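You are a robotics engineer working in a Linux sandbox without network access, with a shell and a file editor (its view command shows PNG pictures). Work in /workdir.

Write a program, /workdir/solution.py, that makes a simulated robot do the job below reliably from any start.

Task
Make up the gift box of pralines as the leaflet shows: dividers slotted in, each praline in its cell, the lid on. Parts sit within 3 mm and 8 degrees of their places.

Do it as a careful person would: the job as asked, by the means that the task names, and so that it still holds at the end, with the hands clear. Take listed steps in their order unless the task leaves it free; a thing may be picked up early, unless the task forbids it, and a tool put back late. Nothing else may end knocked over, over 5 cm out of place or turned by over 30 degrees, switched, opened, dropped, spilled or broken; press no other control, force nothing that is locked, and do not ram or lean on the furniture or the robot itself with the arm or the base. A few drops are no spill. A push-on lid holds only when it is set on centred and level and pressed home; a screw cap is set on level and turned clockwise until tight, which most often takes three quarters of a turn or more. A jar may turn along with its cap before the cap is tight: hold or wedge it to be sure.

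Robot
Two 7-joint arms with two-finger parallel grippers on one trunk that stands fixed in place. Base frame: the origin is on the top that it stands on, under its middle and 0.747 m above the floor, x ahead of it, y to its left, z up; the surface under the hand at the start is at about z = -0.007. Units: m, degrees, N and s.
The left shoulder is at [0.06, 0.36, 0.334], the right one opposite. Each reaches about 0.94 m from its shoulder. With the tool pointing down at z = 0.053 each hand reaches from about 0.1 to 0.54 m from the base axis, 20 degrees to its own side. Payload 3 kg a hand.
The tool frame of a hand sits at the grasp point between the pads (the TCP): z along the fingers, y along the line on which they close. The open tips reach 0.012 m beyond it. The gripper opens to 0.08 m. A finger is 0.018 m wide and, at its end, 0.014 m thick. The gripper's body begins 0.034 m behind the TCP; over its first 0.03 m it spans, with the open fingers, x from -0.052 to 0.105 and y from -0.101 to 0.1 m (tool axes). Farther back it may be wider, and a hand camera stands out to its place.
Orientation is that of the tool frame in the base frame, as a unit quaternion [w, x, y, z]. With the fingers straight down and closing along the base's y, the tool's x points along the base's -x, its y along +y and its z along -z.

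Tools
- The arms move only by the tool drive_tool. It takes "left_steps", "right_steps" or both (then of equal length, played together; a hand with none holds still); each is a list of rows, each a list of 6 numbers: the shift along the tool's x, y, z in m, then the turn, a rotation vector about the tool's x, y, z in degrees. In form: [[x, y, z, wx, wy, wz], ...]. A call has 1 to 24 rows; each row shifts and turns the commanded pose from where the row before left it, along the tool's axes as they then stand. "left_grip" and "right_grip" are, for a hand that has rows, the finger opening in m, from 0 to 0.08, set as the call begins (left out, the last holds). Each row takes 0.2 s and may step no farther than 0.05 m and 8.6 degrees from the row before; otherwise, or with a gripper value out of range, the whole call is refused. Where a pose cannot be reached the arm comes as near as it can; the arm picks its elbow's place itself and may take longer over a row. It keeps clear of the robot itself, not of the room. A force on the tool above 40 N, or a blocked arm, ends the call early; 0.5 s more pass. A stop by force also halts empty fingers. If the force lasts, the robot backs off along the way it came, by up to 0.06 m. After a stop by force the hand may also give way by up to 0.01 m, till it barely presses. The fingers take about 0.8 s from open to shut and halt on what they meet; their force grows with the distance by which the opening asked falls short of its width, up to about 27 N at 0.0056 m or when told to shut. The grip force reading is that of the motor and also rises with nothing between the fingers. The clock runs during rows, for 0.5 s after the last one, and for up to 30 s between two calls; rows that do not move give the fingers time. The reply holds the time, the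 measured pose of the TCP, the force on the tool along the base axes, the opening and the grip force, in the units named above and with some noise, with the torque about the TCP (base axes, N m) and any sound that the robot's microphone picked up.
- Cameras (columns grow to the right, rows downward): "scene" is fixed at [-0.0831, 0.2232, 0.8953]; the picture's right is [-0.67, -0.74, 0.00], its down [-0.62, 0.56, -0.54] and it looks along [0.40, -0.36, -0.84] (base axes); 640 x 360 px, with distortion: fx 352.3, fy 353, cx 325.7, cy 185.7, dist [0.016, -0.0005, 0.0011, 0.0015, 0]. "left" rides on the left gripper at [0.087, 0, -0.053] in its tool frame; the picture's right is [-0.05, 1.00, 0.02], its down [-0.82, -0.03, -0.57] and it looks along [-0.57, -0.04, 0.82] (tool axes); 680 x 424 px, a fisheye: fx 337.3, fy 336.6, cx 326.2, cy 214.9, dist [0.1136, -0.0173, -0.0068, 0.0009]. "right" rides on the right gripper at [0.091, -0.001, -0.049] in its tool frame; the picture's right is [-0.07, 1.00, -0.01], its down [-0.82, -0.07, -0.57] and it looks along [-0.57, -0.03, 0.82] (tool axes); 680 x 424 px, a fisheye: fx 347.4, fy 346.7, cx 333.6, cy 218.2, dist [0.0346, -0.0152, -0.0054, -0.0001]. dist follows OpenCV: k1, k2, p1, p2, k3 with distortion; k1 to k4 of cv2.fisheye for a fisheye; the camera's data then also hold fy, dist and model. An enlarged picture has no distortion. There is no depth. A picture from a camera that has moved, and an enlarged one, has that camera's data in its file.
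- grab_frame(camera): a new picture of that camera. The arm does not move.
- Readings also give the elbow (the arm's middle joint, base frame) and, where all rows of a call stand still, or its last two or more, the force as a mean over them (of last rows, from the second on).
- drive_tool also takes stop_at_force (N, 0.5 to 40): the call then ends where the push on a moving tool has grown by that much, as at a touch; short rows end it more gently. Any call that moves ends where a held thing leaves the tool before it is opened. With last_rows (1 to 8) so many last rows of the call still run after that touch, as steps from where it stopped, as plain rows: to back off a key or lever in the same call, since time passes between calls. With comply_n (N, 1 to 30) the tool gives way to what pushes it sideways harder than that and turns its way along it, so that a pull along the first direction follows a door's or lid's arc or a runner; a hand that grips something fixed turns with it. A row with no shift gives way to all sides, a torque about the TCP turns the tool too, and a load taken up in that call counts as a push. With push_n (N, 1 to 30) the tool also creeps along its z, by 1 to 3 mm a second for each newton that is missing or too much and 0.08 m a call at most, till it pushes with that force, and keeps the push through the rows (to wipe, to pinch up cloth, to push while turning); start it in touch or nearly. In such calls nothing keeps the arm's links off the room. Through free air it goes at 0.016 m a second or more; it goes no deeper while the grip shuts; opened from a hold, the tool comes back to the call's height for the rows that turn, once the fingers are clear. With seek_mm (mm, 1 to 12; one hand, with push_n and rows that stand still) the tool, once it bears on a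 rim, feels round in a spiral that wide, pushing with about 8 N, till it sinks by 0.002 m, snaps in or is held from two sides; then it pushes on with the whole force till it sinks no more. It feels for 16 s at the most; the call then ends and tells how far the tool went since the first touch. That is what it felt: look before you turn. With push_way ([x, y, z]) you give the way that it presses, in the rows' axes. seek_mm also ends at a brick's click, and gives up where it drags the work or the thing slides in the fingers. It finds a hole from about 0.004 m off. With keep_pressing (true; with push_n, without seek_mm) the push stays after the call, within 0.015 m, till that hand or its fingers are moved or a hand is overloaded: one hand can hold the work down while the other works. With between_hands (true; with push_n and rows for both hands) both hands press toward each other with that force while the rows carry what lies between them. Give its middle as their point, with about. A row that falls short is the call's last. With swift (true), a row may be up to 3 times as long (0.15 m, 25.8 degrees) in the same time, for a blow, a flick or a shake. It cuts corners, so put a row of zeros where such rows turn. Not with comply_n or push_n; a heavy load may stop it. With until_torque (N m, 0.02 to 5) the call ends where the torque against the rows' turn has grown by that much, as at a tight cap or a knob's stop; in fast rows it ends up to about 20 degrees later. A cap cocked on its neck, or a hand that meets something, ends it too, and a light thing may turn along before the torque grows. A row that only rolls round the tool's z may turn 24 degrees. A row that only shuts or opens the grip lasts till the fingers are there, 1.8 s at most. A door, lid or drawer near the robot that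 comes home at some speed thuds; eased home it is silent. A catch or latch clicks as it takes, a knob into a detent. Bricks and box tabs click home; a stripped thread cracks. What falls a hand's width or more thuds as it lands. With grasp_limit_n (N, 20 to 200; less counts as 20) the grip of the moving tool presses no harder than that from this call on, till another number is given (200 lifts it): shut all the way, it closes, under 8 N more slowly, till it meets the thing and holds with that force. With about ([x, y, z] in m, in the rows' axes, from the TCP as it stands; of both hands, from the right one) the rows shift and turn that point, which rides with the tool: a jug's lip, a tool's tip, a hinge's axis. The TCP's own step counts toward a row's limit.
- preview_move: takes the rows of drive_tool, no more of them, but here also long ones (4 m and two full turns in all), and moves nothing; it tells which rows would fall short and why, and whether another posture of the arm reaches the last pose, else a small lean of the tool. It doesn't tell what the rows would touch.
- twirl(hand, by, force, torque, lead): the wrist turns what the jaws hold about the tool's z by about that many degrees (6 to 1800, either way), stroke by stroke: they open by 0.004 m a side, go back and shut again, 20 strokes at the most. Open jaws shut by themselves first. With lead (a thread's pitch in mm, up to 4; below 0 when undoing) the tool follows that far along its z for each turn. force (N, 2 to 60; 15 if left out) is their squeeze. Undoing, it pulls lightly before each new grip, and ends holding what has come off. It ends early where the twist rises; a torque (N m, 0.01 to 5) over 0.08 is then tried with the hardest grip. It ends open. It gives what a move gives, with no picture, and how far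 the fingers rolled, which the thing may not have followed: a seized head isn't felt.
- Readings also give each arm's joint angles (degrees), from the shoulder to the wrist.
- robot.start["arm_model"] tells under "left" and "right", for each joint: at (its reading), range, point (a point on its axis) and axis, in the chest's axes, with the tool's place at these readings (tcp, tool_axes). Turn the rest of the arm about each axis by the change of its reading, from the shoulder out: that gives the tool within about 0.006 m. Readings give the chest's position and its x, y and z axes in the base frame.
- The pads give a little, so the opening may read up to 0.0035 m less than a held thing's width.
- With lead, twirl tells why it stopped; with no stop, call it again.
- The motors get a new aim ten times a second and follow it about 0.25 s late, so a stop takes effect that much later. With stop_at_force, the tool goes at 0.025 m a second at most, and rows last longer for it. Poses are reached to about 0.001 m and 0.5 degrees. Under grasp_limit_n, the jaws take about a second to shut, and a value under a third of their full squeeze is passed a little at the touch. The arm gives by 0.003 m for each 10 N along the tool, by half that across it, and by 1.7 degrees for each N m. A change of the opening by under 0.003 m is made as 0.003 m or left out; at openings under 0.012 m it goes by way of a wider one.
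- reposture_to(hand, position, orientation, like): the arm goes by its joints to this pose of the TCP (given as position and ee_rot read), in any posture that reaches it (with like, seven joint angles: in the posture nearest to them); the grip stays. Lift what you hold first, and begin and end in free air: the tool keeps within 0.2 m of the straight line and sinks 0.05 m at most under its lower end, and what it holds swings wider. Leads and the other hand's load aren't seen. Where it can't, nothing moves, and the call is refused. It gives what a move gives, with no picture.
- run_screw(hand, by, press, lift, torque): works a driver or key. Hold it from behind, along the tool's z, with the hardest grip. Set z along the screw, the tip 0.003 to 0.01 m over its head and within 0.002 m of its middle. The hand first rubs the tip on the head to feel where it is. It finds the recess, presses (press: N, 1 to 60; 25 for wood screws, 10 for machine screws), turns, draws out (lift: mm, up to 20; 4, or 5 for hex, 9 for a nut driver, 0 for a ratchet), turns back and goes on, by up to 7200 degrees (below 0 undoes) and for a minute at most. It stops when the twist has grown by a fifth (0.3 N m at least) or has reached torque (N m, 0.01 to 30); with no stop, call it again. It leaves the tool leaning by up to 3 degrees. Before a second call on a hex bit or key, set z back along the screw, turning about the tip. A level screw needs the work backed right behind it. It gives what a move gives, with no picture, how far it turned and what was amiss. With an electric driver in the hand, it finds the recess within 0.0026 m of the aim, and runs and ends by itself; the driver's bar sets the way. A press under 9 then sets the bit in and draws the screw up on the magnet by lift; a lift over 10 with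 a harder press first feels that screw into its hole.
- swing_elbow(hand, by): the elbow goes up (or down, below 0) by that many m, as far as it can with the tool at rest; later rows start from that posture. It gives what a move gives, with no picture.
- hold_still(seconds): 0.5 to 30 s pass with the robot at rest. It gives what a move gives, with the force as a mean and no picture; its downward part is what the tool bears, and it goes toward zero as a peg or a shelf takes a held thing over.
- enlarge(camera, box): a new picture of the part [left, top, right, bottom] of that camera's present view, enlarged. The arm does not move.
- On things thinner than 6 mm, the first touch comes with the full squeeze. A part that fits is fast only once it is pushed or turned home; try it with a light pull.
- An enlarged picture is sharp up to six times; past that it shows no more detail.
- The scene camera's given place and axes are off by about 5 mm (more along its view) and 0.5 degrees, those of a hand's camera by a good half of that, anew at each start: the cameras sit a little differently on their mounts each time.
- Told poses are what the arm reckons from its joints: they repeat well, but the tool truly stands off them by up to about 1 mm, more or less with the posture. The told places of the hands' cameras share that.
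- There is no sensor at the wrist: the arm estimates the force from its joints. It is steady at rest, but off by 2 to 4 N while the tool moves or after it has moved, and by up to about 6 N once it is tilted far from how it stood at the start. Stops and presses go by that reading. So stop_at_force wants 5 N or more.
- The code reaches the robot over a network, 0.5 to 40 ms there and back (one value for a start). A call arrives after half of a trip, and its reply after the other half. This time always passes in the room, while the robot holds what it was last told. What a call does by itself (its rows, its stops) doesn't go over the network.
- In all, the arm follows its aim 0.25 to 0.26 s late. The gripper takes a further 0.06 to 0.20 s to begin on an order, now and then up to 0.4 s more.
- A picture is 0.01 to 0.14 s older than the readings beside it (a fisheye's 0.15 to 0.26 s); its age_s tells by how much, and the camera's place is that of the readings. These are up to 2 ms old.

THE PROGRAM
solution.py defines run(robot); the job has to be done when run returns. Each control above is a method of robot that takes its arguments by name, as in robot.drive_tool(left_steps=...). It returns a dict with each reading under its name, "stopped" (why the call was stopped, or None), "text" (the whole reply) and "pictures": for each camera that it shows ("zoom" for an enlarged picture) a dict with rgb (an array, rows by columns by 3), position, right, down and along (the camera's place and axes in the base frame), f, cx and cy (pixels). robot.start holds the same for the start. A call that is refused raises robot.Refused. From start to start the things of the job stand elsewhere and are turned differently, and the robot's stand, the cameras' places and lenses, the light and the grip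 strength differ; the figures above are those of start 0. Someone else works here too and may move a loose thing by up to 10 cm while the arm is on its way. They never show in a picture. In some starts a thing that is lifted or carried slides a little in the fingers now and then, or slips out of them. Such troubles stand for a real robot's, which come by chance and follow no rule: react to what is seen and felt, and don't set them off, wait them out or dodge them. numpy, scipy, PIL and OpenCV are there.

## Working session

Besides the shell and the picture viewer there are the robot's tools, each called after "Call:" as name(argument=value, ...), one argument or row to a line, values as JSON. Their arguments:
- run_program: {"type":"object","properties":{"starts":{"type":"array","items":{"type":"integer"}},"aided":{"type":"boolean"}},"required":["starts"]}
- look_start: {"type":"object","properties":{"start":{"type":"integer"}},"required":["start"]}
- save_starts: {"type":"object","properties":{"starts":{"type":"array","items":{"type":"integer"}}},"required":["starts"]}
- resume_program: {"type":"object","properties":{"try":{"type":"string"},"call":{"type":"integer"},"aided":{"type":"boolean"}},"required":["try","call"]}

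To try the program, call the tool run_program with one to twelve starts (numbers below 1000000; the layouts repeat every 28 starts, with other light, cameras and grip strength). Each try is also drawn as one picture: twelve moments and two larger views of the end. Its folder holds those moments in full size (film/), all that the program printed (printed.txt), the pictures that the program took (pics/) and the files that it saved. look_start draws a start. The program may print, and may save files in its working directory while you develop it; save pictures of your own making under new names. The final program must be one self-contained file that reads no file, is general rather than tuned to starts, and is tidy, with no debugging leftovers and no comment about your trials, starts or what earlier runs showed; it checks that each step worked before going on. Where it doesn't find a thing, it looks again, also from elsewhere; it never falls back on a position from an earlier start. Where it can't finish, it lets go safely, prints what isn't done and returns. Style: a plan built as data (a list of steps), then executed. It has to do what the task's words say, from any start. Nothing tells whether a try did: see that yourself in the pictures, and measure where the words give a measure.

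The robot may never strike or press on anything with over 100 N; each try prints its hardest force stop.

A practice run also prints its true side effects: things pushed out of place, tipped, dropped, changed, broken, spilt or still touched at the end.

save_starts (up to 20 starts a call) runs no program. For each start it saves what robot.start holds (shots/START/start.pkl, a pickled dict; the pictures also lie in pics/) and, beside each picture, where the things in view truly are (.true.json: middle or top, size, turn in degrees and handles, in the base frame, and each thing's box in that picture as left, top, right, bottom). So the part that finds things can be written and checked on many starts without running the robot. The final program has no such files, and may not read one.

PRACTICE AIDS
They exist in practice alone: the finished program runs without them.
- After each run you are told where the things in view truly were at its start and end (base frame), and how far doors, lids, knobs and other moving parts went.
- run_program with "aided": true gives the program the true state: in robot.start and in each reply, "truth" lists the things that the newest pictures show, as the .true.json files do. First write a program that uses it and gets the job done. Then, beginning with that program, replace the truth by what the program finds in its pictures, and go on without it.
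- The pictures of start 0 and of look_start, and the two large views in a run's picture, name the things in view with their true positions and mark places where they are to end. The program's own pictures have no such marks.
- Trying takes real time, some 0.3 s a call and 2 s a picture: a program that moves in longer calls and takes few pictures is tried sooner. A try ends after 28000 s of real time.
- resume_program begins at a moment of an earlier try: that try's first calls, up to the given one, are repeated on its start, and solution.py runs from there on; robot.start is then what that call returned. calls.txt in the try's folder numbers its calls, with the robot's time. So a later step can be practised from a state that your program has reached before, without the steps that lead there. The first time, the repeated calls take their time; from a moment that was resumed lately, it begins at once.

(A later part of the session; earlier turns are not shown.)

```bash
cd /workdir; cat src/h_plan.py; cat src/g_hand.py
```

```text
# ---------------------------------------------------------------- the plan

# holds: places along the part at which it may be held, and tips: the finger tips' height on it (mm);
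# turns, seat_turns: the turns of the hand at which it is taken and put in; gape, width: the opening
# before the grip and in it; slack: the freedom of its fit as its seat is checked; play: how far to the
# side and upward of their places its corners may then be seen (mm).
Kind = namedtuple("Kind", "body shape holds tips turns seat_turns gape width slack play")
KINDS = {
    "long divider": Kind(LONG, divider_shape(LONG), (-60, -80, -20, 20), 4, (0, 180), (0, 180), 0.02, 0.003,
                         (0.3, 2, 0, 0.5, 0, 1, 0), (2.8, 3)),
    "short divider": Kind(SHORT, divider_shape(SHORT), (18, -18), 4, (0, 180), (0, 180), 0.02, 0.003,
                          (0.3, 2, 0, 0.5, 0, 2.6, 0), (2.8, 3)),
    "lid": Kind(LID, lid_shape, (0,), 36, (90, 270), (0, 180), 0.045, 0.023, (2, 2, 3, 2, 1, 0.7, 0), (6, 8)),
    **{flavour: Kind(PRALINE, praline_shape(flavour), (0,), 14, range(0, 360, 10), (45, 135, 225, 315), 0.0335, 0.0249,
                     (1.5, 1.5, 0.3, 0, 0, 0, 0), (2.2, 4)) for flavour in FLAVOURS}}

# The leaflet's view from above, and the order in which it has the pralines put in.
FROM_ABOVE = (("orange", "milk", "pistachio", "cherry", "white", "dark"),
              ("dark", "white", "cherry", "pistachio", "milk", "orange"))
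FILLING_ORDER = ("white", "dark", "pistachio", "cherry", "orange", "milk")

# What goes into the box; a seat is (x, y, z, yaw) in the box's frame.
Item = namedtuple("Item", "name seat")
DIVIDERS = [Item("long divider", (0, 0, FLOOR, 0)), *(Item("short divider", (k * CELL, 0, FLOOR, 90)) for k in (-2, 2, -1, 1, 0))]
PRALINES = [Item(flavour, ((row.index(flavour) - 2.5) * CELL, (0.5 - k) * CELL, FLOOR, 0))
            for flavour in FILLING_ORDER for k, row in enumerate(FROM_ABOVE)]

Step = namedtuple("Step", "action item")


def make_plan():
    """The steps in the leaflet's order; before the lid hides them, the pralines are looked over once more."""
    return [*(Step("put", item) for item in DIVIDERS + PRALINES),
            *(Step("look_over", item) for item in sorted(PRALINES, key=lambda item: item.seat)),
            Step("put", Item("lid", (0, 0, FLANGE[1, 2], 0)))]


# ---------------------------------------------------------------- driving a hand

class Setback(Exception):
    """Something did not go as planned; the step is taken up again."""


class Hand:
    def __init__(self, robot, side):
        self.robot, self.side = robot, side
        self.held = self.grasp = self.in_hand = None
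        self.balked = []
        self.note(robot.start)
        self.aim = self.pose
        self.told_mount = self.mount = inverse(self.pose) @ told_camera(self.picture())

    def call(self, control, **arguments):
        try:
            return control(**arguments)
        except self.robot.Refused as refusal:
            raise Setback(f"a call was refused: {refusal}") from None

    def note(self, reply):
        w, x, y, z = reply[f"{self.side}_ee_rot"]
        self.pose = frame(reply[f"{self.side}_position"], Rotation.from_quat([x, y, z, w]).as_matrix())
        self.posture = np.array(reply[f"{self.side}_joint angles"], float)
        self.opening, self.squeeze = reply[f"{self.side}_opening"], reply[f"{self.side}_finger_force"]
        self.stopped, self.fell_short = reply["stopped"], any("out of reach" in reading for reading in reply)

    def drive(self, rows, grip=None, **options):
        if grip is not None:
            options[f"{self.side}_grip"] = float(np.clip(grip, 0, 0.08))
        self.note(self.call(self.robot.drive_tool, **{f"{self.side}_steps": np.asarray(rows, float).tolist()}, **options))

    def grip(self, opening):
        self.drive(np.zeros((1, 6)), opening)
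        if self.stopped:
            self.aim = self.pose

    def pause(self):
        self.note(self.robot.hold_still(seconds=0.5))

    def pinch(self, width):
        """Hold something frail lightly: close up to it, then shut by the jaws' smallest step."""
        for play in (0.7 * MM, 0.4 * MM, 0.1 * MM):
            self.grip(width + play)
            self.grip(self.opening - 2.35 * MM)
            if self.squeeze > 1.5:
                return
            self.grip(width + 8 * MM)

    def is_holding(self):
        return self.opening > 1.5 * MM and self.squeeze > 0.7

    def arrive(self, goal):
        """Rows go on from the commanded pose, which is known better than the measured one unless the arm fell short."""
        self.aim = self.pose if self.stopped or differ(self.pose, goal, 1.3 * MM, 0.7) else goal

    def move(self, *goals, pace=0.02, **options):
        """Go straight through poses, at most pace metres a row; with stop_at_force, a touch may end it."""
        poses = [self.aim]
        for start, goal in zip((self.aim, *goals), goals):
            step = step_of(inverse(start) @ goal)
            count = int(np.ceil(max(length(step[:3]), length(step[3:]) / 300, pace) / pace))
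            poses += [start @ nudge(step * (k + 1) / count) for k in range(count)]
        rows = [step_of(inverse(a) @ b) for a, b in zip(poses, poses[1:] + poses[-1:])]
        for some in np.array_split(rows, -(-len(rows) // 24)):
            self.drive(some, **options)
            if self.stopped or self.fell_short:
                break
        self.arrive(goals[-1])
        if self.stopped:
            if "stop_at_force" not in options:
                raise Setback(self.stopped)
        elif self.fell_short and differ(self.pose, goals[-1], 0.004, 2.5):
            self.balked.append(self.posture)
            raise Setback(f"the {self.side} hand did not get to its place")

    def travel(self, goal, room):
        """Go by the joints to a posture, or by rows where that is refused; False if there is no way."""
        way = next((way for attempt in range(6) if (way := room.path(self.posture, goal, self.load(), attempt)) is not None), None)
        if way is None:
            self.balked.append(goal)
            return False
        for q in corners_on(way):
            pose = tool_pose(self.side, q)
            x, y, z, w = Rotation.from_matrix(pose[:3, :3]).as_quat().tolist()
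            try:
                self.note(self.robot.reposture_to(hand=self.side, position=pose[:3, 3].tolist(), orientation=[w, x, y, z], like=q.tolist()))
                self.arrive(pose)
            except self.robot.Refused:
                self.move(*(tool_pose(self.side, between) for between in np.linspace(self.posture, q, 4)[1:]))
            if self.stopped:
                raise Setback(self.stopped)
        return True

    def load(self):
        """Balls that cover the fingers and what they hold, in the tool's frame."""
        balls = [(0, side * (self.opening / 2 + y), z, radius)
                 for side in (1, -1) for y, z, radius in ((0.007, 0.002, 0.011), (0.022, -0.02, 0.016))]
        if self.held is not None:
            radius = self.held.body[1, 2] / 2
            spans = [np.linspace(-half, half, 1 + int(half / 0.018)) for half in np.maximum(self.held.body[1, :2] - radius, 0)]
            balls += [(*carry(self.in_hand, (x, y, radius)), radius) for x, y in itertools.product(*spans)]
        return np.array(balls)

    def picture(self, window=None):
        if window is None:
            return self.robot.grab_frame(camera=self.side)["pictures"][self.side]
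        return self.call(self.robot.enlarge, camera=self.side, box=window)["pictures"]["zoom"]

    def look(self, window=None):
        picture = self.picture(window)
        return Shot(picture, told_camera(picture) @ inverse(self.told_mount), self.mount, self.opening)

    def look_closer(self, shot, points, margin=12):
        """An enlarged picture of the part of the present view that shows the points."""
        pixels = shot.pixels(points)
        middle, half = (pixels.max(0) + pixels.min(0)) / 2, np.ptp(pixels, axis=0) / 2 + margin
        size = np.array(shot.tones.shape[1::-1])
        low = np.clip(middle - half, 0, size - 40)
        return self.look([int(v) for v in (*low, *np.clip(middle + half, low + 40, size))])

    def calibrate(self):
        """Find where the camera truly sits from where it sees the finger pads."""
        self.grip(0.08)
        pads = pads_shape(self.opening)
        shot = self.look_closer(self.look(), carry(self.pose, pads(None)[:, :3]), 45)
        shot.screens = []
        fit = best_of(track([shot], pads, shot.tool, 1.0, [slack, slack, slack, 0.3, 0.3, 0.3, 0]) for slack in (3, 4, 6))
        if fit.score > 0.7:
            self.mount = inverse(fit.pose) @ shot.camera
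```

```bash
cd /workdir; cat src/i_job.py
```

```text
# ---------------------------------------------------------------- keeping track of the work

HIGH, RISE = 0.38, 0.045
REST = np.array([-35.0, -25, 0, 140, 0, 65, -35])
AHEAD, LEFT, RIGHT = (0.35, 0.08), (0.38, 0.36), (0.3, -0.25)
LOOKOUTS = (AHEAD, LEFT, RIGHT, (0.55, 0.2), (0.45, -0.4), (0.3, 0.55), (0.25, -0.5), (0.55, -0.1))


class Part:
    def __init__(self, name, pose, scale):
        self.name, self.kind, self.pose, self.body = name, KINDS[name], pose, KINDS[name].body * scale


def level(pose):
    return flat(*pose[:3, 3], yaw_of(pose))


class Bench:
    """The two hands, and where the things were last seen."""

    def __init__(self, robot):
        self.hands = [Hand(robot, side) for side in ("left", "right")]
        self.hand = self.hands[0]
        self.table, self.scale, self.tray, self.box_lost = 0.0, 1.0, RIGHT, False
        self.box = self.rack = self.leaflet = self.stray = None
        self.loose, self.racked, self.done = [], dict.fromkeys(range(len(RACK_SEATS))), []

    def sized(self, pose):
        return frame(pose[:3, 3] * self.scale, pose[:3, :3])

    def seat(self, item):
        return self.sized(flat(*item.seat))

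    def other(self, hand):
        return self.hands[hand is self.hands[0]]

    def things(self, but=None):
        """The box and the parts in and round it, but for one, as (pose, blocks)."""
        parts = [(part.pose, part.name) for part in self.loose if part is not but]
        parts += [(self.box @ self.seat(item), item.name) for item in self.done]
        things = [(pose, np.array([KINDS[name].body] + [BOW] * (name == "lid"))) for pose, name in parts]
        return [(pose, blocks * self.scale) for pose, blocks in [(self.box, BOX_SIDES), *things] if pose is not None]

    def room(self, hand, beside=None):
        """What an arm has to keep clear of; the other arm is at rest by the time it works, unless its posture is given."""
        things = [(pose, [body * self.scale]) for pose, body in ((self.box, block(131, 51, 0, 17.5)), (self.rack, BOARD)) if pose is not None]
        if self.leaflet is not None:
            things.append((self.leaflet.pose @ LEAFLET_FACE, [LEAFLET * self.leaflet.scale * [1.02, 1.02, 35]]))
        if beside is None:
            beside = self.other(hand).posture if hand is self.hand else REST
        return Room(hand.side, beside, self.table, things + self.things(), hand.balked)

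    def take_up(self, hand):
        """Work with this hand from now on; the other one goes out of the way."""
        if hand is not self.hand:
            self.hand.travel(REST, self.room(self.hand))
            self.hand = hand
        if hand.mount is hand.told_mount and hand.held is None:
            hand.calibrate()

    def handiest(self, hand, poses, rise, bias=0, beside=None):
        """The awkwardness, the posture and the number of the pose that a hand gets over most easily; bias favours the first poses."""
        room, best = self.room(hand, beside), (np.inf, None, None)
        for k, pose in enumerate(poses):
            if bias * k > best[0]:
                break
            q, cost = room.stances(pose, rise)
            cost += bias * k + length(q - hand.posture) / 100
            if cost.min(initial=np.inf) < best[0]:
                best = cost.min(), q[cost.argmin()], k
        return best

    def go_over(self, poses, rise, bias=0):
        """Bring the hand over one of the poses, and tell its number."""
        for _ in range(4):
            _, posture, k = self.handiest(self.hand, poses, rise, bias)
            if posture is not None and self.hand.travel(posture, self.room(self.hand)):
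                return k
        raise Setback(f"the {self.hand.side} hand does not get over the place")

    def send_over(self, poses, rise, bias=0):
        """The same, with whichever empty hand does it more easily."""
        costs = [np.inf if hand.held else self.handiest(hand, poses, rise, bias)[0] + (hand is not self.hand) for hand in self.hands]
        if min(costs) == np.inf:
            raise Setback("no hand gets over the place")
        self.take_up(self.hands[np.argmin(costs)])
        return self.go_over(poses, rise, bias)

    def view(self, place, distance, yaws=range(-90, 91, 30), leans=(-3, -15)):
        """A picture of a place, as a rule from nearly straight above it."""
        cameras = [flat(*place[:2], self.table, yaw) @ DOWN @ turned(1, lean) @ turned(2, 90) @ frame((0, 0.15 * distance, -distance))
                   for yaw in yaws for lean in leans]
        self.send_over(cameras @ inverse(self.hand.mount), 0)
        self.hand.grip(0.08)
        shot = self.hand.look()
        if self.leaflet is not None:
            shot.screens.append((self.leaflet.pose @ LEAFLET_FACE, [LEAFLET * self.leaflet.scale]))
        return shot

    def views(self, places, distances=()):
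        """Pictures, from high up unless distances are given: first of the given places, then all over the table."""
        for place, distance in zip(itertools.chain(places, LOOKOUTS), itertools.chain(distances, itertools.repeat(0.45))):
            try:
                yield self.view(place, distance), place
            except Setback as setback:
                print(f"A view was left out: {setback}.")

    def on_table(self, fit):
        return flat(*fit.pose[:2, 3], self.table, yaw_of(fit.pose))

    def survey(self):
        for hand in self.hands:
            hand.move(raised(hand.pose, max(HIGH - hand.pose[2, 3], 0)))
        self.take_up(self.other(self.hand))
        fits = []
        for y in (-0.17, -0.35, 0.02):
            fits.append(find_leaflet(self.view((0.56, y), 0.58, (0,), (-28, -33)), self.table - 0.005))
            if is_good(fits[-1], 0.53):
                break
        self.leaflet = best_of(fits)
        self.find_box()
        self.find_dividers()
        self.find_lid()
        self.find_pralines()

    def find_box(self):
        """Find the box; the first time, two views of it also give the things' scale and the table's height."""
        for shot, place in self.views([] if self.box is None else [self.box[:2, 3]]):
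            fit = find_flat(shot, BOX_STENCIL, box_outline, 0.012, self.table, self.scale, place, 0.25)
            if not is_good(fit, 0.35):
                continue
            heights, guesses = [], [fit.pose @ frame((k * CELL, 0, 0)) for k in (0, 1, -1)]
            fit = best_of(track([shot], box_outline, guess, fit.scale, [4, 4, 4, 0.3, 0.3, 2, 0.02]) for guess in guesses)
            for distance in (0.45, 0.22)[self.box is not None:]:
                shot = self.view(fit.pose[:2, 3], distance)
                shot = self.hand.look_closer(shot, carry(fit.pose, corners_of(FLANGE) * fit.scale))
                fit = track([shot], box_shape, level(fit.pose), fit.scale, [4, 4, 10, 0.4, 0.4, 1, 0])
                heights.append((shot.eye[2], (shot.eye[2] - fit.pose[2, 3]) / fit.scale))
            if not is_good(fit, 0.45):
                continue
            if self.box is None:
                self.scale, self.table = np.polyfit(*np.transpose(heights)[::-1], 1)
            about_face = self.box is not None and self.box[:3, 0] @ fit.pose[:3, 0] < 0
            self.box, self.box_lost = self.on_table(fit) @ turned(2, 180 * about_face), False
            return
        raise Setback("the box was not found")

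    def find_dividers(self):
        seats, known = list(self.racked), self.rack
        for shot, place in self.views([LEFT if known is None else known[:2, 3]]):
            scope = (place, 0.3, range(0, 360, 4)) if known is None else (known[:2, 3], 0.12, yaw_of(known) + np.arange(-32, 33, 4))
            fit = find_flat(shot, rack_stencil(seats), rack_shape(seats), 0.014, self.table, self.scale, *scope)
            if is_good(fit, 0.42):
                self.loose = [part for part in self.loose if "divider" not in part.name]
                self.rack = self.on_table(fit)
                self.racked = {k: Part("short divider" if k else "long divider", self.rack @ self.sized(RACK_SEATS[k]), self.scale) for k in seats}
                self.loose += self.racked.values()
                return
        raise Setback("the dividers were not found")

    def note_rack(self, pose):
        self.rack = level(pose)
        for k, divider in self.racked.items():
            divider.pose = level(pose @ self.sized(RACK_SEATS[k]))

    def find_lid(self):
        for shot, place in self.views([part.pose[:2, 3] for part in self.loose if part.name == "lid"] or [LEFT]):
            fit = find_flat(shot, LID_STENCIL, lid_shape, 0.03, self.table, self.scale, place, 0.33)
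            if is_good(fit, 0.7):
                self.loose = [part for part in self.loose if part.name != "lid"] + [Part("lid", self.on_table(fit), self.scale)]
                return
        raise Setback("the lid was not found")

    def find_pralines(self):
        """Look for the pralines that are left, but for a stray one: round the tray and, failing any, all over the table."""
        flavours = [item.name for item in PRALINES if item not in self.done]
        others = [part for part in self.loose if part.name not in FLAVOURS or part is self.stray]
        screens, sightings = [(self.box, [block(127, 47, 0, 31) * self.scale])], []
        if self.stray:
            flavours.remove(self.stray.name)
            screens.append((self.stray.pose, [1.1 * self.stray.body]))
        places = (np.add(self.tray, shift) for shift in ((0, 0), (-0.03, 0.03), (0.05, -0.05), (0.05, 0.05)))
        for count, (shot, place) in enumerate(self.views(places, (0.45, 0.3, 0.3, 0.3))):
            shot.screens += screens
            sightings += sight_pralines(shot, self.table + TRAY_FLOOR, self.scale, place, 0.75 * (shot.eye[2] - self.table))
            found = deal_flavours(sightings, flavours)
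            self.loose = others + [Part(name, pose, self.scale) for name, pose, _ in found]
            self.tray = np.median([pose[:2, 3] for _, pose, _ in found] or [self.tray], 0)
            sure = sum(sureness > 0.52 for _, _, sureness in found)
            if count > 0 and sure == len(flavours) or count > 2 and sure:
                return

    def strike_off(self, part):
        self.loose = [other for other in self.loose if other is not part]
        self.racked = {k: divider for k, divider in self.racked.items() if divider is not part}


# ---------------------------------------------------------------- taking a part and putting it in

ALONG_PADS = np.array([1, 0, 1, 0, 1, 0])
LEANS = (0, 12, -10, 22, -18, 32, 42, -26, 50)


def hold(along, tips, lean):
    """The tool's pose in the frame of a part that it holds across its length, with the finger tips at a height."""
    tool = DOWN @ turned(1, lean) @ frame((0, 0, -6 * MM))
    lowest = carry(tool, np.array([[7.5, 0, 12.4], [-7.5, 0, 12.4]]) * MM)[:, 2].min()
    return frame((along, 0, tips - lowest)) @ tool


class Packer(Bench):
    def __init__(self, robot):
        super().__init__(robot)
        self.drawn = set()

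    def holds(self, kind, lean):
        return [hold(along * MM * self.scale, kind.tips * MM * self.scale, lean) for along in kind.holds]

    def finger_room(self, part, tool, others):
        """How far the open fingers stay from the pralines round a part."""
        middles = [pose[:3, 3] + [0, 0, 0.02] for pose in others if apart(pose, part.pose)[0] > 0.015]
        local = np.abs(carry(inverse(tool), np.reshape(middles, (-1, 3))))
        beyond = np.abs(local[:, :2] - [0, part.kind.gape * self.scale / 2 + 0.007]) - [0.009, 0.007]
        return length(np.maximum(beyond, 0)).min(initial=1) - 0.013 * self.scale

    def choose(self, item):
        """The handiest way to put an item in: the part, the hand, its pose in the part's frame and its posture."""
        kind, seat = KINDS[item.name], self.box @ self.seat(item)
        parts = [self.stray] if self.stray else [part for part in self.loose if part.name == item.name]
        pralines = [part.pose for part in self.loose if part.name in FLAVOURS]
        pralines += [self.box @ self.seat(done) for done in self.done if done.name in FLAVOURS]
        options = sorted(((abs(lean) / 12 + 0.4 * k + 0.5 * (hand is not self.hand), hand, grasp) for hand in self.hands
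                          for lean in LEANS for k, grasp in enumerate(self.holds(kind, lean))), key=lambda option: option[0])
        least, best = np.inf, None
        for penalty, hand, grasp in options:
            if penalty + 1.5 > least:
                break
            room = self.room(hand)
            ends, end_cost = map(np.concatenate, zip(*(room.stances(seat @ turned(2, kind.turns[0] + turn) @ grasp, RISE) for turn in kind.seat_turns)))
            if penalty + end_cost.min(initial=np.inf) + 1.5 >= least:
                continue
            for part, turn in itertools.product(parts, kind.turns):
                tool = part.pose @ turned(2, turn) @ grasp
                crowding = max(0.007 - self.finger_room(part, tool, pralines), 0) / 0.002
                q, cost = room.stances(tool, RISE)
                cost += penalty + crowding ** 2 + length(q - hand.posture) / 250 + (end_cost + length(q[:, None] - ends) / 120).min(1)
                if cost.min(initial=np.inf) < least:
                    least, best = cost.min(), (part, hand, turned(2, turn) @ grasp, q[cost.argmin()])
        if best is None:
            raise Setback(f"no hand reaches both a {item.name} and its place")
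        return best

    def leeway(self, pose):
        """The most room, up to what is enough, that a hand can have as it holds a short divider at a pose."""
        kind, best = KINDS["short divider"], 0
        rooms = [Room(hand.side, REST, self.table, []) for hand in self.hands]
        for grasp, turn, room in itertools.product([grasp for lean in LEANS for grasp in self.holds(kind, lean)], kind.turns, rooms):
            if best < 0.022:
                best = room.gaps(room.stances(pose @ turned(2, turn) @ grasp, RISE)[0]).min((1, 2)).max(initial=best)
        return min(best, 0.022)

    def make_room(self, name, carrier, seats):
        """Where the rack or the box stands too near the robot, draw it away, once, by the divider held in it."""
        def merit(shift):
            return min(self.leeway(carrier @ frame((shift, 0, 0)) @ self.sized(seat)) for seat in seats) - 0.05 * abs(shift)

        if name in self.drawn or not seats or merit(0) > 0.016:
            return carrier
        self.drawn.add(name)
        shift = frame(max((0.025, -0.025, 0.04, -0.04), key=merit) * carrier[:3, 0])
        self.hand.move(shift @ self.hand.aim, pace=0.003, stop_at_force=10)
        return shift @ carrier

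    def draw_tray(self):
        """Where a praline stands too near the robot, draw the tray away, once, with the finger tips on a bare spot of it."""
        spots = np.array([part.pose[:3, 3] for part in self.loose if part.name in FLAVOURS and part is not self.stray])

        def room(shift):
            return (length(spots[:, None] + shift - FIXED_BALLS[:, :3]) - FIXED_BALLS[:, 3]).min()

        if "tray" in self.drawn or len(spots) < 4 or room(0) > (0.05 if self.hand.balked else 0.034):
            return
        self.drawn.add("tray")
        clearance, fingers = self.room(self.hand).clearance, np.mgrid[-1:1:3j, -1:1:9j, 0:1:1j].T * [0.009, 0.03, 0]
        tools = sorted((flat(*np.mean(pair, 0), yaw) @ hold(0, 0, 0) for pair in itertools.combinations(spots, 2) for yaw in range(0, 360, 30)),
                       key=lambda tool: 0.1 * length(tool[:3, 3] - spots.mean(0)) - min(clearance(carry(tool, fingers)).min(), 0.015))[:12]
        tool = tools[self.send_over(tools, RISE, 0.3)]
        self.hand.grip(0)
        self.hand.move(raised(tool, -0.004), pace=0.004, stop_at_force=6)
        self.hand.move(raised(self.hand.aim, -0.005), frame(max(rings((30, -5)), key=room)) @ self.hand.aim, pace=0.003, stop_at_force=30)
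        self.hand.move(raised(self.hand.aim, RISE))
        self.find_pralines()

    def see_part(self, shot, part):
        """Bring a loose part's pose up to date."""
        if part in self.racked.values():
            fit = track([shot], rack_shape(list(self.racked)), self.rack, self.scale, [3, 3, 1, 0.3, 0.3, 1, 0])
            if fit.score > 0.45:
                return self.note_rack(fit.pose)
        else:
            fit = track([shot], part.kind.shape, part.pose, self.scale, [3, 3, 1.7, 0.3, 0.3, part.name not in FLAVOURS, 0], self.things(part))
            if fit.score > (0.4 if part is self.stray else 0.5):
                part.pose = level(fit.pose) if tilt_of(fit.pose) < 4 else fit.pose
                return
        raise Setback(f"the {part.name} is not where it was")

    def see_held(self, shot, lengthwise):
        """Measure how the part lies in the hand; it can only have slid along the pads, and lengthwise by so many mm."""
        hand = self.hand
        pivot = level(hand.grasp)
        shape = moved(hand.held.kind.shape, frame(inverse(pivot)[:3, 3] / self.scale, pivot[:3, :3].T))
        hand.in_hand = nudge(step_of(hand.in_hand @ hand.grasp) * ALONG_PADS) @ inverse(hand.grasp)
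        slacks, least = [[lengthwise, 0.3, 0.7, 0.1, 0.4, 0.2, 0], [lengthwise, 0.3, 2.5, 0.1, 4, 0.2, 0]], 0.4
        if hand.held.name in FLAVOURS:
            slacks = [[0.1, 0.3, 1.5, 0.1, 1, 0, 0]]
        for fit in [track([shot], shape, shot.tool @ hand.in_hand @ pivot, self.scale, slack) for slack in slacks]:
            if fit.score > least:
                hand.in_hand, least = inverse(shot.tool) @ fit.pose @ inverse(pivot), fit.score + 0.12

    def see_box(self, shot, *screens):
        """Until the box is full, its short dividers help to place it lengthwise."""
        full = all(item in self.done for item in PRALINES)
        shape = divided_box_shape([item.seat for item in self.done if item.name == "short divider" and not full])
        fit = track([shot], shape, self.box, self.scale, [2, 2, 1, 0.3, 0.3, 1, 0], [*self.things()[1:], *screens])
        self.box_lost = fit.score < np.interp(shot.eye[2] - self.table, (0.1, 0.22), (0.5, 0.34))
        if self.box_lost:
            raise Setback("the box is not where it was")
        self.box = level(fit.pose)
        return fit.pose

    def close_on(self, part, grasp):
        hand = self.hand
        if part.name in FLAVOURS:
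            hand.pinch(part.kind.width * self.scale)
        else:
            hand.grip(0)
        if not hand.is_holding():
            self.stray = part
            raise Setback(f"the fingers missed the {part.name}")
        self.strike_off(part)
        hand.held, hand.grasp, hand.in_hand = part, grasp, inverse(hand.pose) @ part.pose

    def pick(self, item):
        if item.name in FLAVOURS and not self.stray:
            self.draw_tray()
        part, hand, grasp, posture = self.choose(item)
        self.take_up(hand)
        hand.grip(part.kind.gape * self.scale)
        if not hand.travel(posture, self.room(hand)):
            self.go_over([part.pose @ grasp], RISE)
        for rise in (RISE, 0.02):
            hand.move(raised(part.pose @ grasp, rise))
            self.see_part(hand.look(), part)
        hand.move(part.pose @ grasp, pace=0.005, stop_at_force=7)
        if apart(hand.pose, part.pose @ grasp)[0] > 0.003:
            raise Setback(f"the fingers met something over the {part.name}")
        from_rack, turn = part in self.racked.values(), turned(2, yaw_of(grasp) - part.kind.turns[0] - 180)
        part.pose = part.pose @ turn
        self.close_on(part, inverse(turn) @ grasp)
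        if abs(hand.opening - part.kind.width) > 0.001 + 0.2 * part.kind.width:
            self.let_go()
            raise Setback(f"the {part.name} lay askew between the fingers")
        if from_rack and part.name == "short divider":
            self.note_rack(self.make_room("rack", self.rack, [RACK_SEATS[k] for k in (1, 5) if k in self.racked]))
        hand.move(raised(hand.aim, RISE), pace=0.01)
        self.see_held(hand.look(), 1)

    def way_in(self, part):
        """A part's poses in its seat's frame as it goes in. A divider's near end goes in first, up to the wall."""
        rim = (RIM - FLOOR) * self.scale
        if part.name == "lid":
            return [frame((0, 0, height)) for height in (rim + 0.006, -0.001)]
        if part.name in FLAVOURS:
            return [frame((0.0012, 0, height)) for height in (rim + 0.006, 0.0018)]
        heel, up = frame((part.body[0, 0], 0, 0)), 7 if part.name == "short divider" else 3.5
        return [frame((shift * MM, 0, height)) @ heel @ turned(1, -lean) @ inverse(heel) for shift, height, lean in (
            (2.2, rim + 0.005, up), (2.2, rim - 0.005, up), (2, rim - 0.005, up), (-0.5, rim - 0.005, up),
            (-1, rim - 0.005, 0), (-0.5, -0.001, 0))]

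    def put_in(self, seat, slide):
        """Line the held part up by eye and lower it into its seat; tell how far short of it it ends."""
        hand, part = self.hand, self.hand.held
        box, way = self.box, self.way_in(part)
        for pose in (frame((0, 0, RISE)), way[0]):
            hand.move(box @ seat @ pose @ inverse(hand.in_hand), pace=0.01)
            shot = hand.look()
            self.see_held(shot, slide)
            box = self.see_box(shot, (shot.tool @ hand.in_hand, [part.body]))
        tools = box @ seat @ way @ inverse(hand.in_hand)
        hand.move(*tools, pace=0.002, stop_at_force=7)
        if part.name == "lid" and hand.pose[2, 3] - tools[-1][2, 3] < 0.01:
            hand.move(raised(tools[-1], -0.008), pace=0.002, stop_at_force=20)
        if not hand.is_holding():
            raise Setback(f"the {part.name} slipped out")
        return (inverse(box @ seat) @ hand.pose @ hand.in_hand)[2, 3]

    def let_go(self):
        """Open the hand and draw it up; until it is seen in its seat, the part counts as stray."""
        hand = self.hand
        if hand.held is not None:
            self.stray, hand.held = hand.held, None
            self.stray.pose = hand.pose @ hand.in_hand
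            self.loose.append(self.stray)
        hand.grip(hand.opening + 0.01)
        hand.move(raised(hand.aim, RISE), pace=0.01)

    def place(self, item):
        hand, part = self.hand, self.hand.held
        seats = [self.seat(item) @ turned(2, turn) for turn in part.kind.seat_turns]
        seat = seats[self.go_over(self.box @ seats @ inverse(hand.in_hand), RISE)]
        shortfalls = (self.put_in(seat @ frame((x * MM, y * MM, 0)), slide) for x, y, slide in ((0, 0, 0.1), (0.5, 1, 0.1), (-0.5, -1, 1)))
        if all(shortfall > (0.006 if item.name in FLAVOURS else 0.004) for shortfall in shortfalls):
            raise Setback(f"the {part.name} did not go down into its place")
        if item.name == "long divider":
            self.box = self.make_room("box", self.box, [flat(x * CELL, 0, FLOOR, 90) for x in (-2, 2)])
        self.let_go()

    def check(self, item, lenience):
        """See whether the part that was let go sits in its seat, or a little off it."""
        part, seat = self.stray, self.seat(item)
        shot = self.hand.look() if item.name in FLAVOURS else self.view(carry(self.box @ seat, (0, 0.09, 0)), 0.22)
        box, screens = (self.box, []) if item.name == "lid" else (self.see_box(shot), self.things(part))
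        fit = track([shot], part.kind.shape, box @ seat, self.scale, part.kind.slack, screens)
        off = (carry(inverse(box @ seat) @ fit.pose, corners_of(part.body)) - corners_of(part.body)) / MM
        seated = np.less((length(off[:, :2]).max(), off[:, 2].max()), np.add(part.kind.play, lenience)).all()
        if fit.score < 0.4 or not (seated or item.name in FLAVOURS):
            raise Setback(f"the {part.name} does not sit in its place")
        part.pose = level(fit.pose)
        if seated:
            self.strike_off(part)
            self.stray = None
            self.done.append(item)
        return seated
```

```bash
cd /workdir; cat src/f_arm.py; cat src/e_find.py
```

```text
# ---------------------------------------------------------------- the arms' postures and paths

SHOULDER = np.array([0.06, -0.36, 0.334])
UPPER, CRANK, FORE, WRIST, TOOL = 0.316, 0.0825, 0.384, 0.088, 0.207
LIMITS = np.array([[-164, 164], [-99, 99], [-164, 164], [6, 174], [-164, 164], [-33, 179], [-209, 119]], float)
MIRROR = {"right": np.array([1.0, 1, 1]), "left": np.array([1.0, -1, 1])}

# Balls (x, y, z, radius in mm) that cover each link of the right arm, and the robot's fixed parts
# with the berth that the arms' controller keeps from them.
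LINK_BALLS = [np.array(balls) * MM for balls in (
    [(0, -80, 0, 60), (0, -30, 0, 60), (0, -40, -60, 60), (0, 0, -120, 60), (0, 0, -170, 60)],
    [(0, 30, 0, 60), (0, 80, 0, 60), (0, 40, 60, 60), (0, 0, 120, 60), (0, 0, 170, 60)],
    [(-82, 0, -100, 60), (-50, 30, -40, 55), (0, 60, 0, 55), (0, 20, 0, 55)],
    [(-80, 0, 95, 60), (0, -20, 0, 55), (0, -60, 0, 55), (-50, -30, 40, 55)],
    [(0, 0, -220, 60), (0, 50, -180, 50), (0, 80, -130, 35), (0, 90, -70, 35), (0, 70, 0, 85)],
    [(0, 0, 0, 50), (-85, 0, 10, 48), (-85, 0, -40, 68)],
    [(0, 0, -135, 47), (0, -70, -120, 25), (90, 0, -56, 20), (55, 0, -75, 15), (-40, 0, -70, 20),
     *((0, y, z, 29) for y in (-75, -40, 0, 40, 75) for z in (-85, -62))])]
FIXED_BALLS = np.array([*((x, y, z, r) for x, z, r in ((55, 40, 112), (60, 100, 97), (-20, 50, 118)) for y in (360, -360)),
                        (0, 0, 30, 70), (45, 0, 90, 38),
                        *((-11 * k - 8, 0, 120 + 50 * k, 42) for k in range(12))]) * MM
NO_BALLS = np.zeros((0, 4))


def links(side, q):
    """Frames (origin, axes) of the turret, upper arm, elbow, forearm, wrist and tool."""
    q = np.asarray(q, float)
    r1 = spin(2, q[..., 0])
    r2 = r1 @ spin(1, q[..., 1])
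    r3 = r2 @ spin(2, q[..., 2])
    r4 = r3 @ spin(1, q[..., 3])
    r5 = r4 @ spin(2, q[..., 4])
    r6 = r5 @ spin(1, q[..., 5])
    r7 = r6 @ spin(2, q[..., 6])
    shoulder = np.broadcast_to(SHOULDER, r1.shape[:-1])
    elbow = shoulder + r3 @ [CRANK, 0, UPPER]
    wrist = elbow + r4 @ [-CRANK, 0, FORE]
    tcp = wrist + r6 @ [-WRIST, 0, TOOL]
    m = MIRROR[side]
    return [(p * m, r * np.outer(m, m)) for p, r in
            ((shoulder, r1), (shoulder, r2), (elbow, r3), (elbow, r4), (wrist, r5), (wrist, r6), (tcp, r7))]


def postures(side, p, r, last):
    """Joint angles [branch, len(last), 7] that give the pose with the given last joints; nan where none."""
    m = MIRROR[side]
    p, r = p * m, r * np.outer(m, m)
    r6 = r @ spin(2, -last)
    reach = p - r6 @ [-WRIST, 0, TOOL] - SHOULDER
    a, b = np.hypot(UPPER, CRANK), np.hypot(FORE, CRANK)
    found = []
    with np.errstate(invalid="ignore"):
        q4 = np.degrees(np.arccos((dot(reach, reach) - a * a - b * b) / (2 * a * b))
                        + np.arctan2(CRANK, UPPER) + np.arctan2(CRANK, FORE))
        in4 = spin(1, -q4) @ [CRANK, 0, UPPER] + [-CRANK, 0, FORE]
        in6 = np.einsum("...ji,...j->...i", r6, reach)
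        for sign in (1, -1):
            q6 = np.degrees(sign * np.arccos(in4[..., 2] / np.hypot(in6[..., 0], in6[..., 2]))
                            - np.arctan2(in6[..., 0], in6[..., 2]))
            in5 = np.einsum("...ij,...j->...i", spin(1, q6), in6)
            q5 = np.degrees(np.arctan2(0, in4[..., 0]) - np.arctan2(in5[..., 1], in5[..., 0]))
            r3 = r6 @ spin(1, -q6) @ spin(2, -q5) @ spin(1, -q4)
            for s in (1, -1):
                q1 = np.degrees(np.arctan2(s * r3[..., 1, 2], s * r3[..., 0, 2]))
                q2 = s * np.degrees(np.arccos(np.clip(r3[..., 2, 2], -1, 1)))
                q3 = np.degrees(np.arctan2(s * r3[..., 2, 1], -s * r3[..., 2, 0]))
                found.append(np.stack([q1, q2, q3, q4, (q5 + 180) % 360 - 180, (q6 + 107) % 360 - 107, last + 0 * q4], -1))
    return np.array(found)


def tool_pose(side, q):
    return frame(*links(side, q)[-1])


def jacobian(side, q):
    """Shift (m) and turn (rad) of the tool for a radian of each joint."""
    frames = links(side, q)
    columns = []
    for (origin, axes), k in zip(frames, (2, 1, 2, 1, 2, 1, 2)):
        axis = axes[..., k] * (MIRROR[side][1] if k == 2 else 1)
        columns.append(np.concatenate([np.cross(axis, frames[-1][0] - origin), axis], -1))
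    return np.stack(columns, -1)


def risen(side, q, height):
    """The postures that the least turning of the joints gives as the tool goes straight up."""
    for _ in range(5):
        q = q + np.degrees(np.linalg.pinv(jacobian(side, q))[..., 2] * height / 5)
    return q


def slack_of(q):
    return np.minimum(q - LIMITS[:, 0], LIMITS[:, 1] - q)


def balls_of(side, q, load=NO_BALLS):
    groups = [*LINK_BALLS[:-1], np.vstack([LINK_BALLS[-1], load * [*MIRROR[side], 1]])]
    middles = [origin[..., None, :] + (group[:, :3] * MIRROR[side]) @ np.swapaxes(axes, -1, -2)
               for (origin, axes), group in zip(links(side, q), groups)]
    return np.concatenate(middles, -2), np.vstack(groups)[:, 3]


class Room:
    """What one arm has to keep clear of: the robot, the table and the things (pose, blocks) on it."""

    def __init__(self, side, other_posture, table, things, balked=()):
        self.side, self.table, self.balked = side, table, balked
        middles, radii = balls_of("left" if side == "right" else "right", other_posture)
        self.balls = np.vstack([np.column_stack([middles, radii + 0.034]), FIXED_BALLS])
        self.blocks = [(inverse(pose @ frame(body.mean(0))), np.ptp(body, axis=0) / 2) for pose, blocks in things for body in blocks]

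    def clearance(self, points):
        """How far points lie from the nearest block."""
        nearest = np.ones(points.shape[:-1])
        for back, half in self.blocks:
            beyond = np.abs(carry(back, points)) - half
            nearest = np.minimum(nearest, length(np.maximum(beyond, 0)) + np.minimum(beyond.max(-1), 0))
        return nearest

    def gaps(self, q, load=NO_BALLS):
        """The free space round each ball of the arm and its load: to the robot [..., 0, :] and to things [..., 1, :]."""
        middles, radii = balls_of(self.side, q, load)
        moving, hand = middles[..., 10:, :], middles[..., 22:, :]
        robot = (length(moving[..., None, :] - self.balls[:, :3]) - self.balls[:, 3]).min(-1)
        own = (length(hand[..., None, :] - middles[..., None, :10, :]) - radii[:10]).min(-1)
        own[..., 4:] -= 0.03
        robot[..., 12:] = np.minimum(robot[..., 12:], own)
        return np.stack([robot, np.minimum(moving[..., 2] - self.table, self.clearance(moving))], -2) - radii[10:]

    def stances(self, pose, rise):
        """Postures with the tool so far over a pose that can go straight down to it, and their awkwardness."""
        q = postures(self.side, pose[:3, 3], pose[:3, :3], np.arange(-200.0, 112, 4)).reshape(-1, 7)
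        q = q[(slack_of(np.nan_to_num(q, nan=999)) > 4).all(1)]
        ends = np.stack([q, risen(self.side, q, rise)])
        slack, gap = slack_of(ends).min(0), self.gaps(ends).min((0, 3))
        agility = np.linalg.svd(jacobian(self.side, ends) * np.repeat([1, 0.3], 3)[:, None], compute_uv=False)[..., -1].min(0)
        cost = (3 * (np.maximum(1 - slack / [30, 25, 30, 12, 30, 20, 25], 0) ** 2).sum(1)
                + 6 * np.maximum(1 - gap.min(1) / 0.03, 0) ** 2 + 700 * np.maximum(0.013 - gap[:, 0], 0)
                + 6 * np.maximum(1 - agility / 0.08, 0) ** 2
                + sum(12 * np.exp(-(length(ends[1] - posture) / 45) ** 2) for posture in self.balked))
        fine = (slack.min(1) > 3) & (gap > [-0.015, 0.004]).all(1) & (agility > 0.025)
        return ends[1, fine], cost[fine]

    def path(self, start, goal, load, attempt):
        """Postures from start to goal that keep the tool's height and lean and stay clear; None if none is found."""
        sweep = length(np.diff(links(self.side, np.linspace(start, goal, 9))[-1][0], axis=0)).sum()
        count = int(np.clip(max(np.abs(goal - start).max() / 10, sweep / 0.05) + 4 + 2 * attempt, 4, 40))
        share = np.linspace(0, 1, count + 1)[:, None]
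        way = start + share * (goal - start)
        way += np.sin(np.pi * share) * np.random.default_rng(attempt).normal(size=7) * 8 * attempt
        ends = np.array([np.r_[tool_pose(self.side, q)[2]] for q in (start, goal)])
        arch = np.sqrt(np.abs(np.sin(np.pi * share))) * [0, 0, 0, max(0.08 * attempt - ends[:, 3].mean(), 0)]
        wanted = (ends[0] + share * (ends[1] - ends[0]) + arch)[1:-1, None]
        given = self.gaps(way[[0, -1]], load).min(0)
        margin = np.minimum(given, 0.045)

        def faults(q):
            place, axes = links(self.side, q)[-1]
            bearing = (np.concatenate([axes[..., 2, :], place[..., 2:]], -1) - wanted) * [20, 20, 20, 150]
            crowding = np.maximum(margin - self.gaps(q, load), 0).reshape(*q.shape[:-1], -1)
            return np.concatenate([bearing, 900 * crowding, 2.5 * np.maximum(8 - slack_of(q), 0)], -1)

        inner = count - 1
        springs = np.kron(2 * np.eye(inner) - np.eye(inner, k=1) - np.eye(inner, k=-1), np.eye(7))
        for _ in range(40):
            tried = faults(way[1:-1, None] + 0.05 * np.eye(8, 7, -1))
            rates = (tried[:, 1:] - tried[:, :1]) / 0.05
            stiffness = springs + block_diag(*(rates @ np.swapaxes(rates, 1, 2) + 0.3 * np.eye(7)))
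            pull = np.diff(way, 2, axis=0) - dot(rates, tried[:, :1])
            step = np.linalg.solve(stiffness, pull.ravel()).reshape(-1, 7)
            way[1:-1] += 0.7 * step * min(1, 12 / np.abs(step).max(initial=1e-9))
            if np.abs(step).max() < 0.3:
                break
        dense = np.vstack([way[:-1] + k * np.diff(way, axis=0) for k in (0.25, 0.5, 0.75, 1)])
        least = np.minimum(given - [[0.01], [0.004]], [[0.013], [0.022]])
        return way if (self.gaps(dense, load) > least).all() and slack_of(way[1:]).min() > 2 else None


def corners_on(way):
    """The few postures of a path between which it is nearly straight."""
    first = 0
    for last in range(2, len(way)):
        stretch = way[first:last + 1]
        if np.ptp(stretch, axis=0).max() > 40 or np.abs(stretch - np.linspace(way[first], way[last], len(stretch))).max() > 1:
            first = last - 1
            yield way[first]
    yield way[-1]


# ---------------------------------------------------------------- finding things anew

def merit_of(fit):
    return fit.score * np.sqrt(fit.share)


def best_of(fits):
    return max(fits, key=merit_of, default=Fit(None, 1.0, 0.0, 0.0))


def is_good(fit, score):
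    return fit.score > score and fit.share > 0.6


def likely_poses(shot, stencil, z, around, span, yaws=range(0, 180, 4), count=3):
    poses = []
    for _, x, y, yaw in search(shot, stencil, z, around, span, yaws):
        if all(differ(flat(x, y, z, yaw), other, 0.02, 15) for other in poses):
            poses.append(flat(x, y, z, yaw))
    return poses[:count]


def find_flat(shot, stencil, shape, height, table, scale, *scope):
    """The best fit of a level thing anywhere within a span of a place."""
    return best_of(track([shot], shape, raised(guess, -height), scale, [4, 4, 4, 0.3, 0.3, 2, 0.02])
                   for guess in likely_poses(shot, stencil, table + height, *scope))


def find_leaflet(shot, table):
    fits = [track([shot], leaflet_shape, flat(x, y, table, yaw), 1.05, [40, 40, 0, 0, 0, 9, 0.04])
            for x in (0.38, 0.52) for y in np.arange(-0.42, 0.15, 0.09) for yaw in (-72, -93, -115)]
    fits = sorted(fits, key=lambda fit: -fit.score * fit.share)[:4]
    return best_of(track([shot], leaflet_shape, fit.pose, fit.scale, [15, 15, 3, 0.3, 0.3, 4, 0.07]) for fit in fits)


def round_spots(shot, z, around, span):
    """Places on a level plane that have edges all round at a praline's radius."""
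    points, tones, seen = shot.plan(np.subtract(around[:2], span), np.add(around[:2], span), z, 2 * MM)
    slopes = [cv2.Sobel(tones, -1, *axis) for axis in ((1, 0), (0, 1))]
    merit = np.zeros(seen.shape)
    for a in np.radians(np.arange(0, 360, 22.5)):
        step = length(np.cos(a) * slopes[0] + np.sin(a) * slopes[1])
        edge = cv2.dilate(seen * step ** 2 / (step ** 2 + 0.5), np.ones((3, 3)))
        merit += np.roll(edge, np.rint([-6.5 * np.sin(a), -6.5 * np.cos(a)]).astype(int), (0, 1)) / 16
    merit = cv2.GaussianBlur(merit, (0, 0), 1)
    peaks = (merit == cv2.dilate(merit, np.ones((15, 15)))) & (merit > 0.5) & seen
    return points[peaks][np.argsort(-merit[peaks])][:30]


def tone_misses(tones, flavour):
    """How far tones lie from a flavour's in brightness, saturation and hue, in standard deviations."""
    usual = np.array(FLAVOURS[flavour][:3])
    saturation, (c, s) = length(usual[1:]), unit(usual[1:])
    return (tones - usual) @ [[1, 0, 0], [0, c, -s], [0, s, c]] / [0.2, 0.05 + 0.2 * saturation, 0.035 + 0.06 * saturation]


def flavour_misses(shot, fit):
    """How far a standing praline's colours lie from those of each flavour."""
    shoulder, top = (shot.colour(carry(fit.pose, fit.scale * points))
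                     for points in (rings((6.5, 24.8), (9, 23.8), (11, 22.5)), rings((0.7, 26.3), (1.6, 26.3))))
    return length(np.array([[*tone_misses(shoulder, flavour), (top[0] - shoulder[0] - tones[3]) / 0.28] for flavour, tones in FLAVOURS.items()]))


def sight_pralines(shot, floor, scale, around, span):
    """What may be standing pralines: the pose of each, and how sure it is to be of each flavour."""
    fits = [best_of(track([shot], praline_shape(flavour), flat(x, y, floor), scale, [3, 3, 1, 0, 0, 0, 0.01]) for flavour in (None, "cherry"))
            for x, y, _ in round_spots(shot, floor + 12 * MM, around, span)]
    return [(fit.pose, fit.score - 0.07 * flavour_misses(shot, fit)) for fit in fits if fit.share > 0.6]


def deal_flavours(sightings, flavours):
    """Pool the sightings by place and give each of the flavours a place of its own: (flavour, pose, sureness)."""
    poses, sureness = [], np.zeros((0, len(FLAVOURS)))
    for pose, _ in sorted(sightings, key=lambda sighting: -sighting[1].max()):
        if all(apart(pose, other)[0] > 0.02 for other in poses):
            poses.append(pose)
            sureness = np.vstack([sureness, np.max([sure for other, sure in sightings if apart(pose, other)[0] < 0.01], 0)])
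    sureness = sureness[:, [list(FLAVOURS).index(flavour) for flavour in flavours]]
    pairs = zip(*linear_sum_assignment(np.maximum(sureness, 0.42), maximize=True))
    return [(flavours[j], poses[i], sureness[i, j]) for i, j in pairs if sureness[i, j] > 0.42]


def track_fallen(shots, part, pose, scale, slack, screens=()):
    """Fit a part that may lie anyhow; the pose is that of its middle."""
    x, y, z = np.ptp(part.body, axis=0) / (2 * MM)
    turns = np.minimum(np.degrees(slack / np.hypot([y, z, x], [z, x, y])), 20)
    shape = tumbled_shape(part.name) if part.name in FLAVOURS else part.kind.shape
    return track(shots, moved(shape, frame(-part.kind.body.mean(0))), pose, scale, [slack, slack, slack, *turns, 0], screens)


def lies_at(part, pose):
    """The ways in which a part may lie whose middle is thought to be at a pose."""
    if part.name in FLAVOURS:
        return [frame(pose[:3, 3]), *(flat(*pose[:3, 3], yaw) @ turned(1, 88) for yaw in range(0, 360, 45))]
    return [pose @ turned(0, roll) for roll in (0, 90, 30, -30)]


def colour_match(shot, part, pose):
    """How well the colour round a part's supposed middle suits it: about 1 if it does."""
    if part.name in FLAVOURS:
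        return 0.85 * np.exp(-(tone_misses(shot.colour(carry(pose, rings((7, 4), (9, 7)))), part.name) ** 2).sum() / 40)
    line = np.linspace(*part.body * [0.9, 0, 0], 20)
    return 1.0 if part.name == "lid" else np.clip((shot.colour(carry(pose, line)) @ YELLOW - 0.2) / 0.45, 0, 1.2)


def find_fallen(shot, part, guesses, table, scale, around):
    """The best fit of a part that may lie anyhow, at the guessed poses or anywhere round a place."""
    if part.name in FLAVOURS:
        spots = [frame(spot) for spot in round_spots(shot, table + 0.016, around, 0.24)]
        more = [lie for spot in sorted(spots, key=lambda spot: -colour_match(shot, part, spot))[:8] for lie in lies_at(part, spot)]
    elif part.name == "lid":
        more = [raised(pose, drop) for pose in likely_poses(shot, LID_STENCIL, table + 0.035, around, 0.15) for drop in (-0.016, -0.004)]
    else:
        half = part.body[1, 0] / MM
        bars = likely_poses(shot, [(-half - 9, half + 9, -15, 15, 0), (-half, half, -6, 6, 1)], table + 0.01, around, 0.24, count=8)
        more = [lie for pose in bars for lie in lies_at(part, pose)[:2]]
    fits = [track_fallen([shot], part, guess, scale, 6) for guess in guesses + more]
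    return best_of(fit._replace(score=fit.score * colour_match(shot, part, fit.pose)) for fit in fits)


def right_way_round(shots, part, fit):
    """A divider's outline is the same upside down; its notches tell which way it lies."""
    if "divider" not in part.name:
        return fit.pose
    poses = [fit.pose @ turned(0, roll) for roll in (0, 180)]
    if abs(fit.pose[2, 2]) > 0.85:
        return min(poses, key=tilt_of)
    notches = notch_spots(part.kind.body) * fit.scale - part.body.mean(0)
    return min(poses, key=lambda pose: sum(shot.sample(shot.pixels(carry(pose, notches))).mean(0) @ (YELLOW + 0.3 * BRIGHT) for shot in shots))
```

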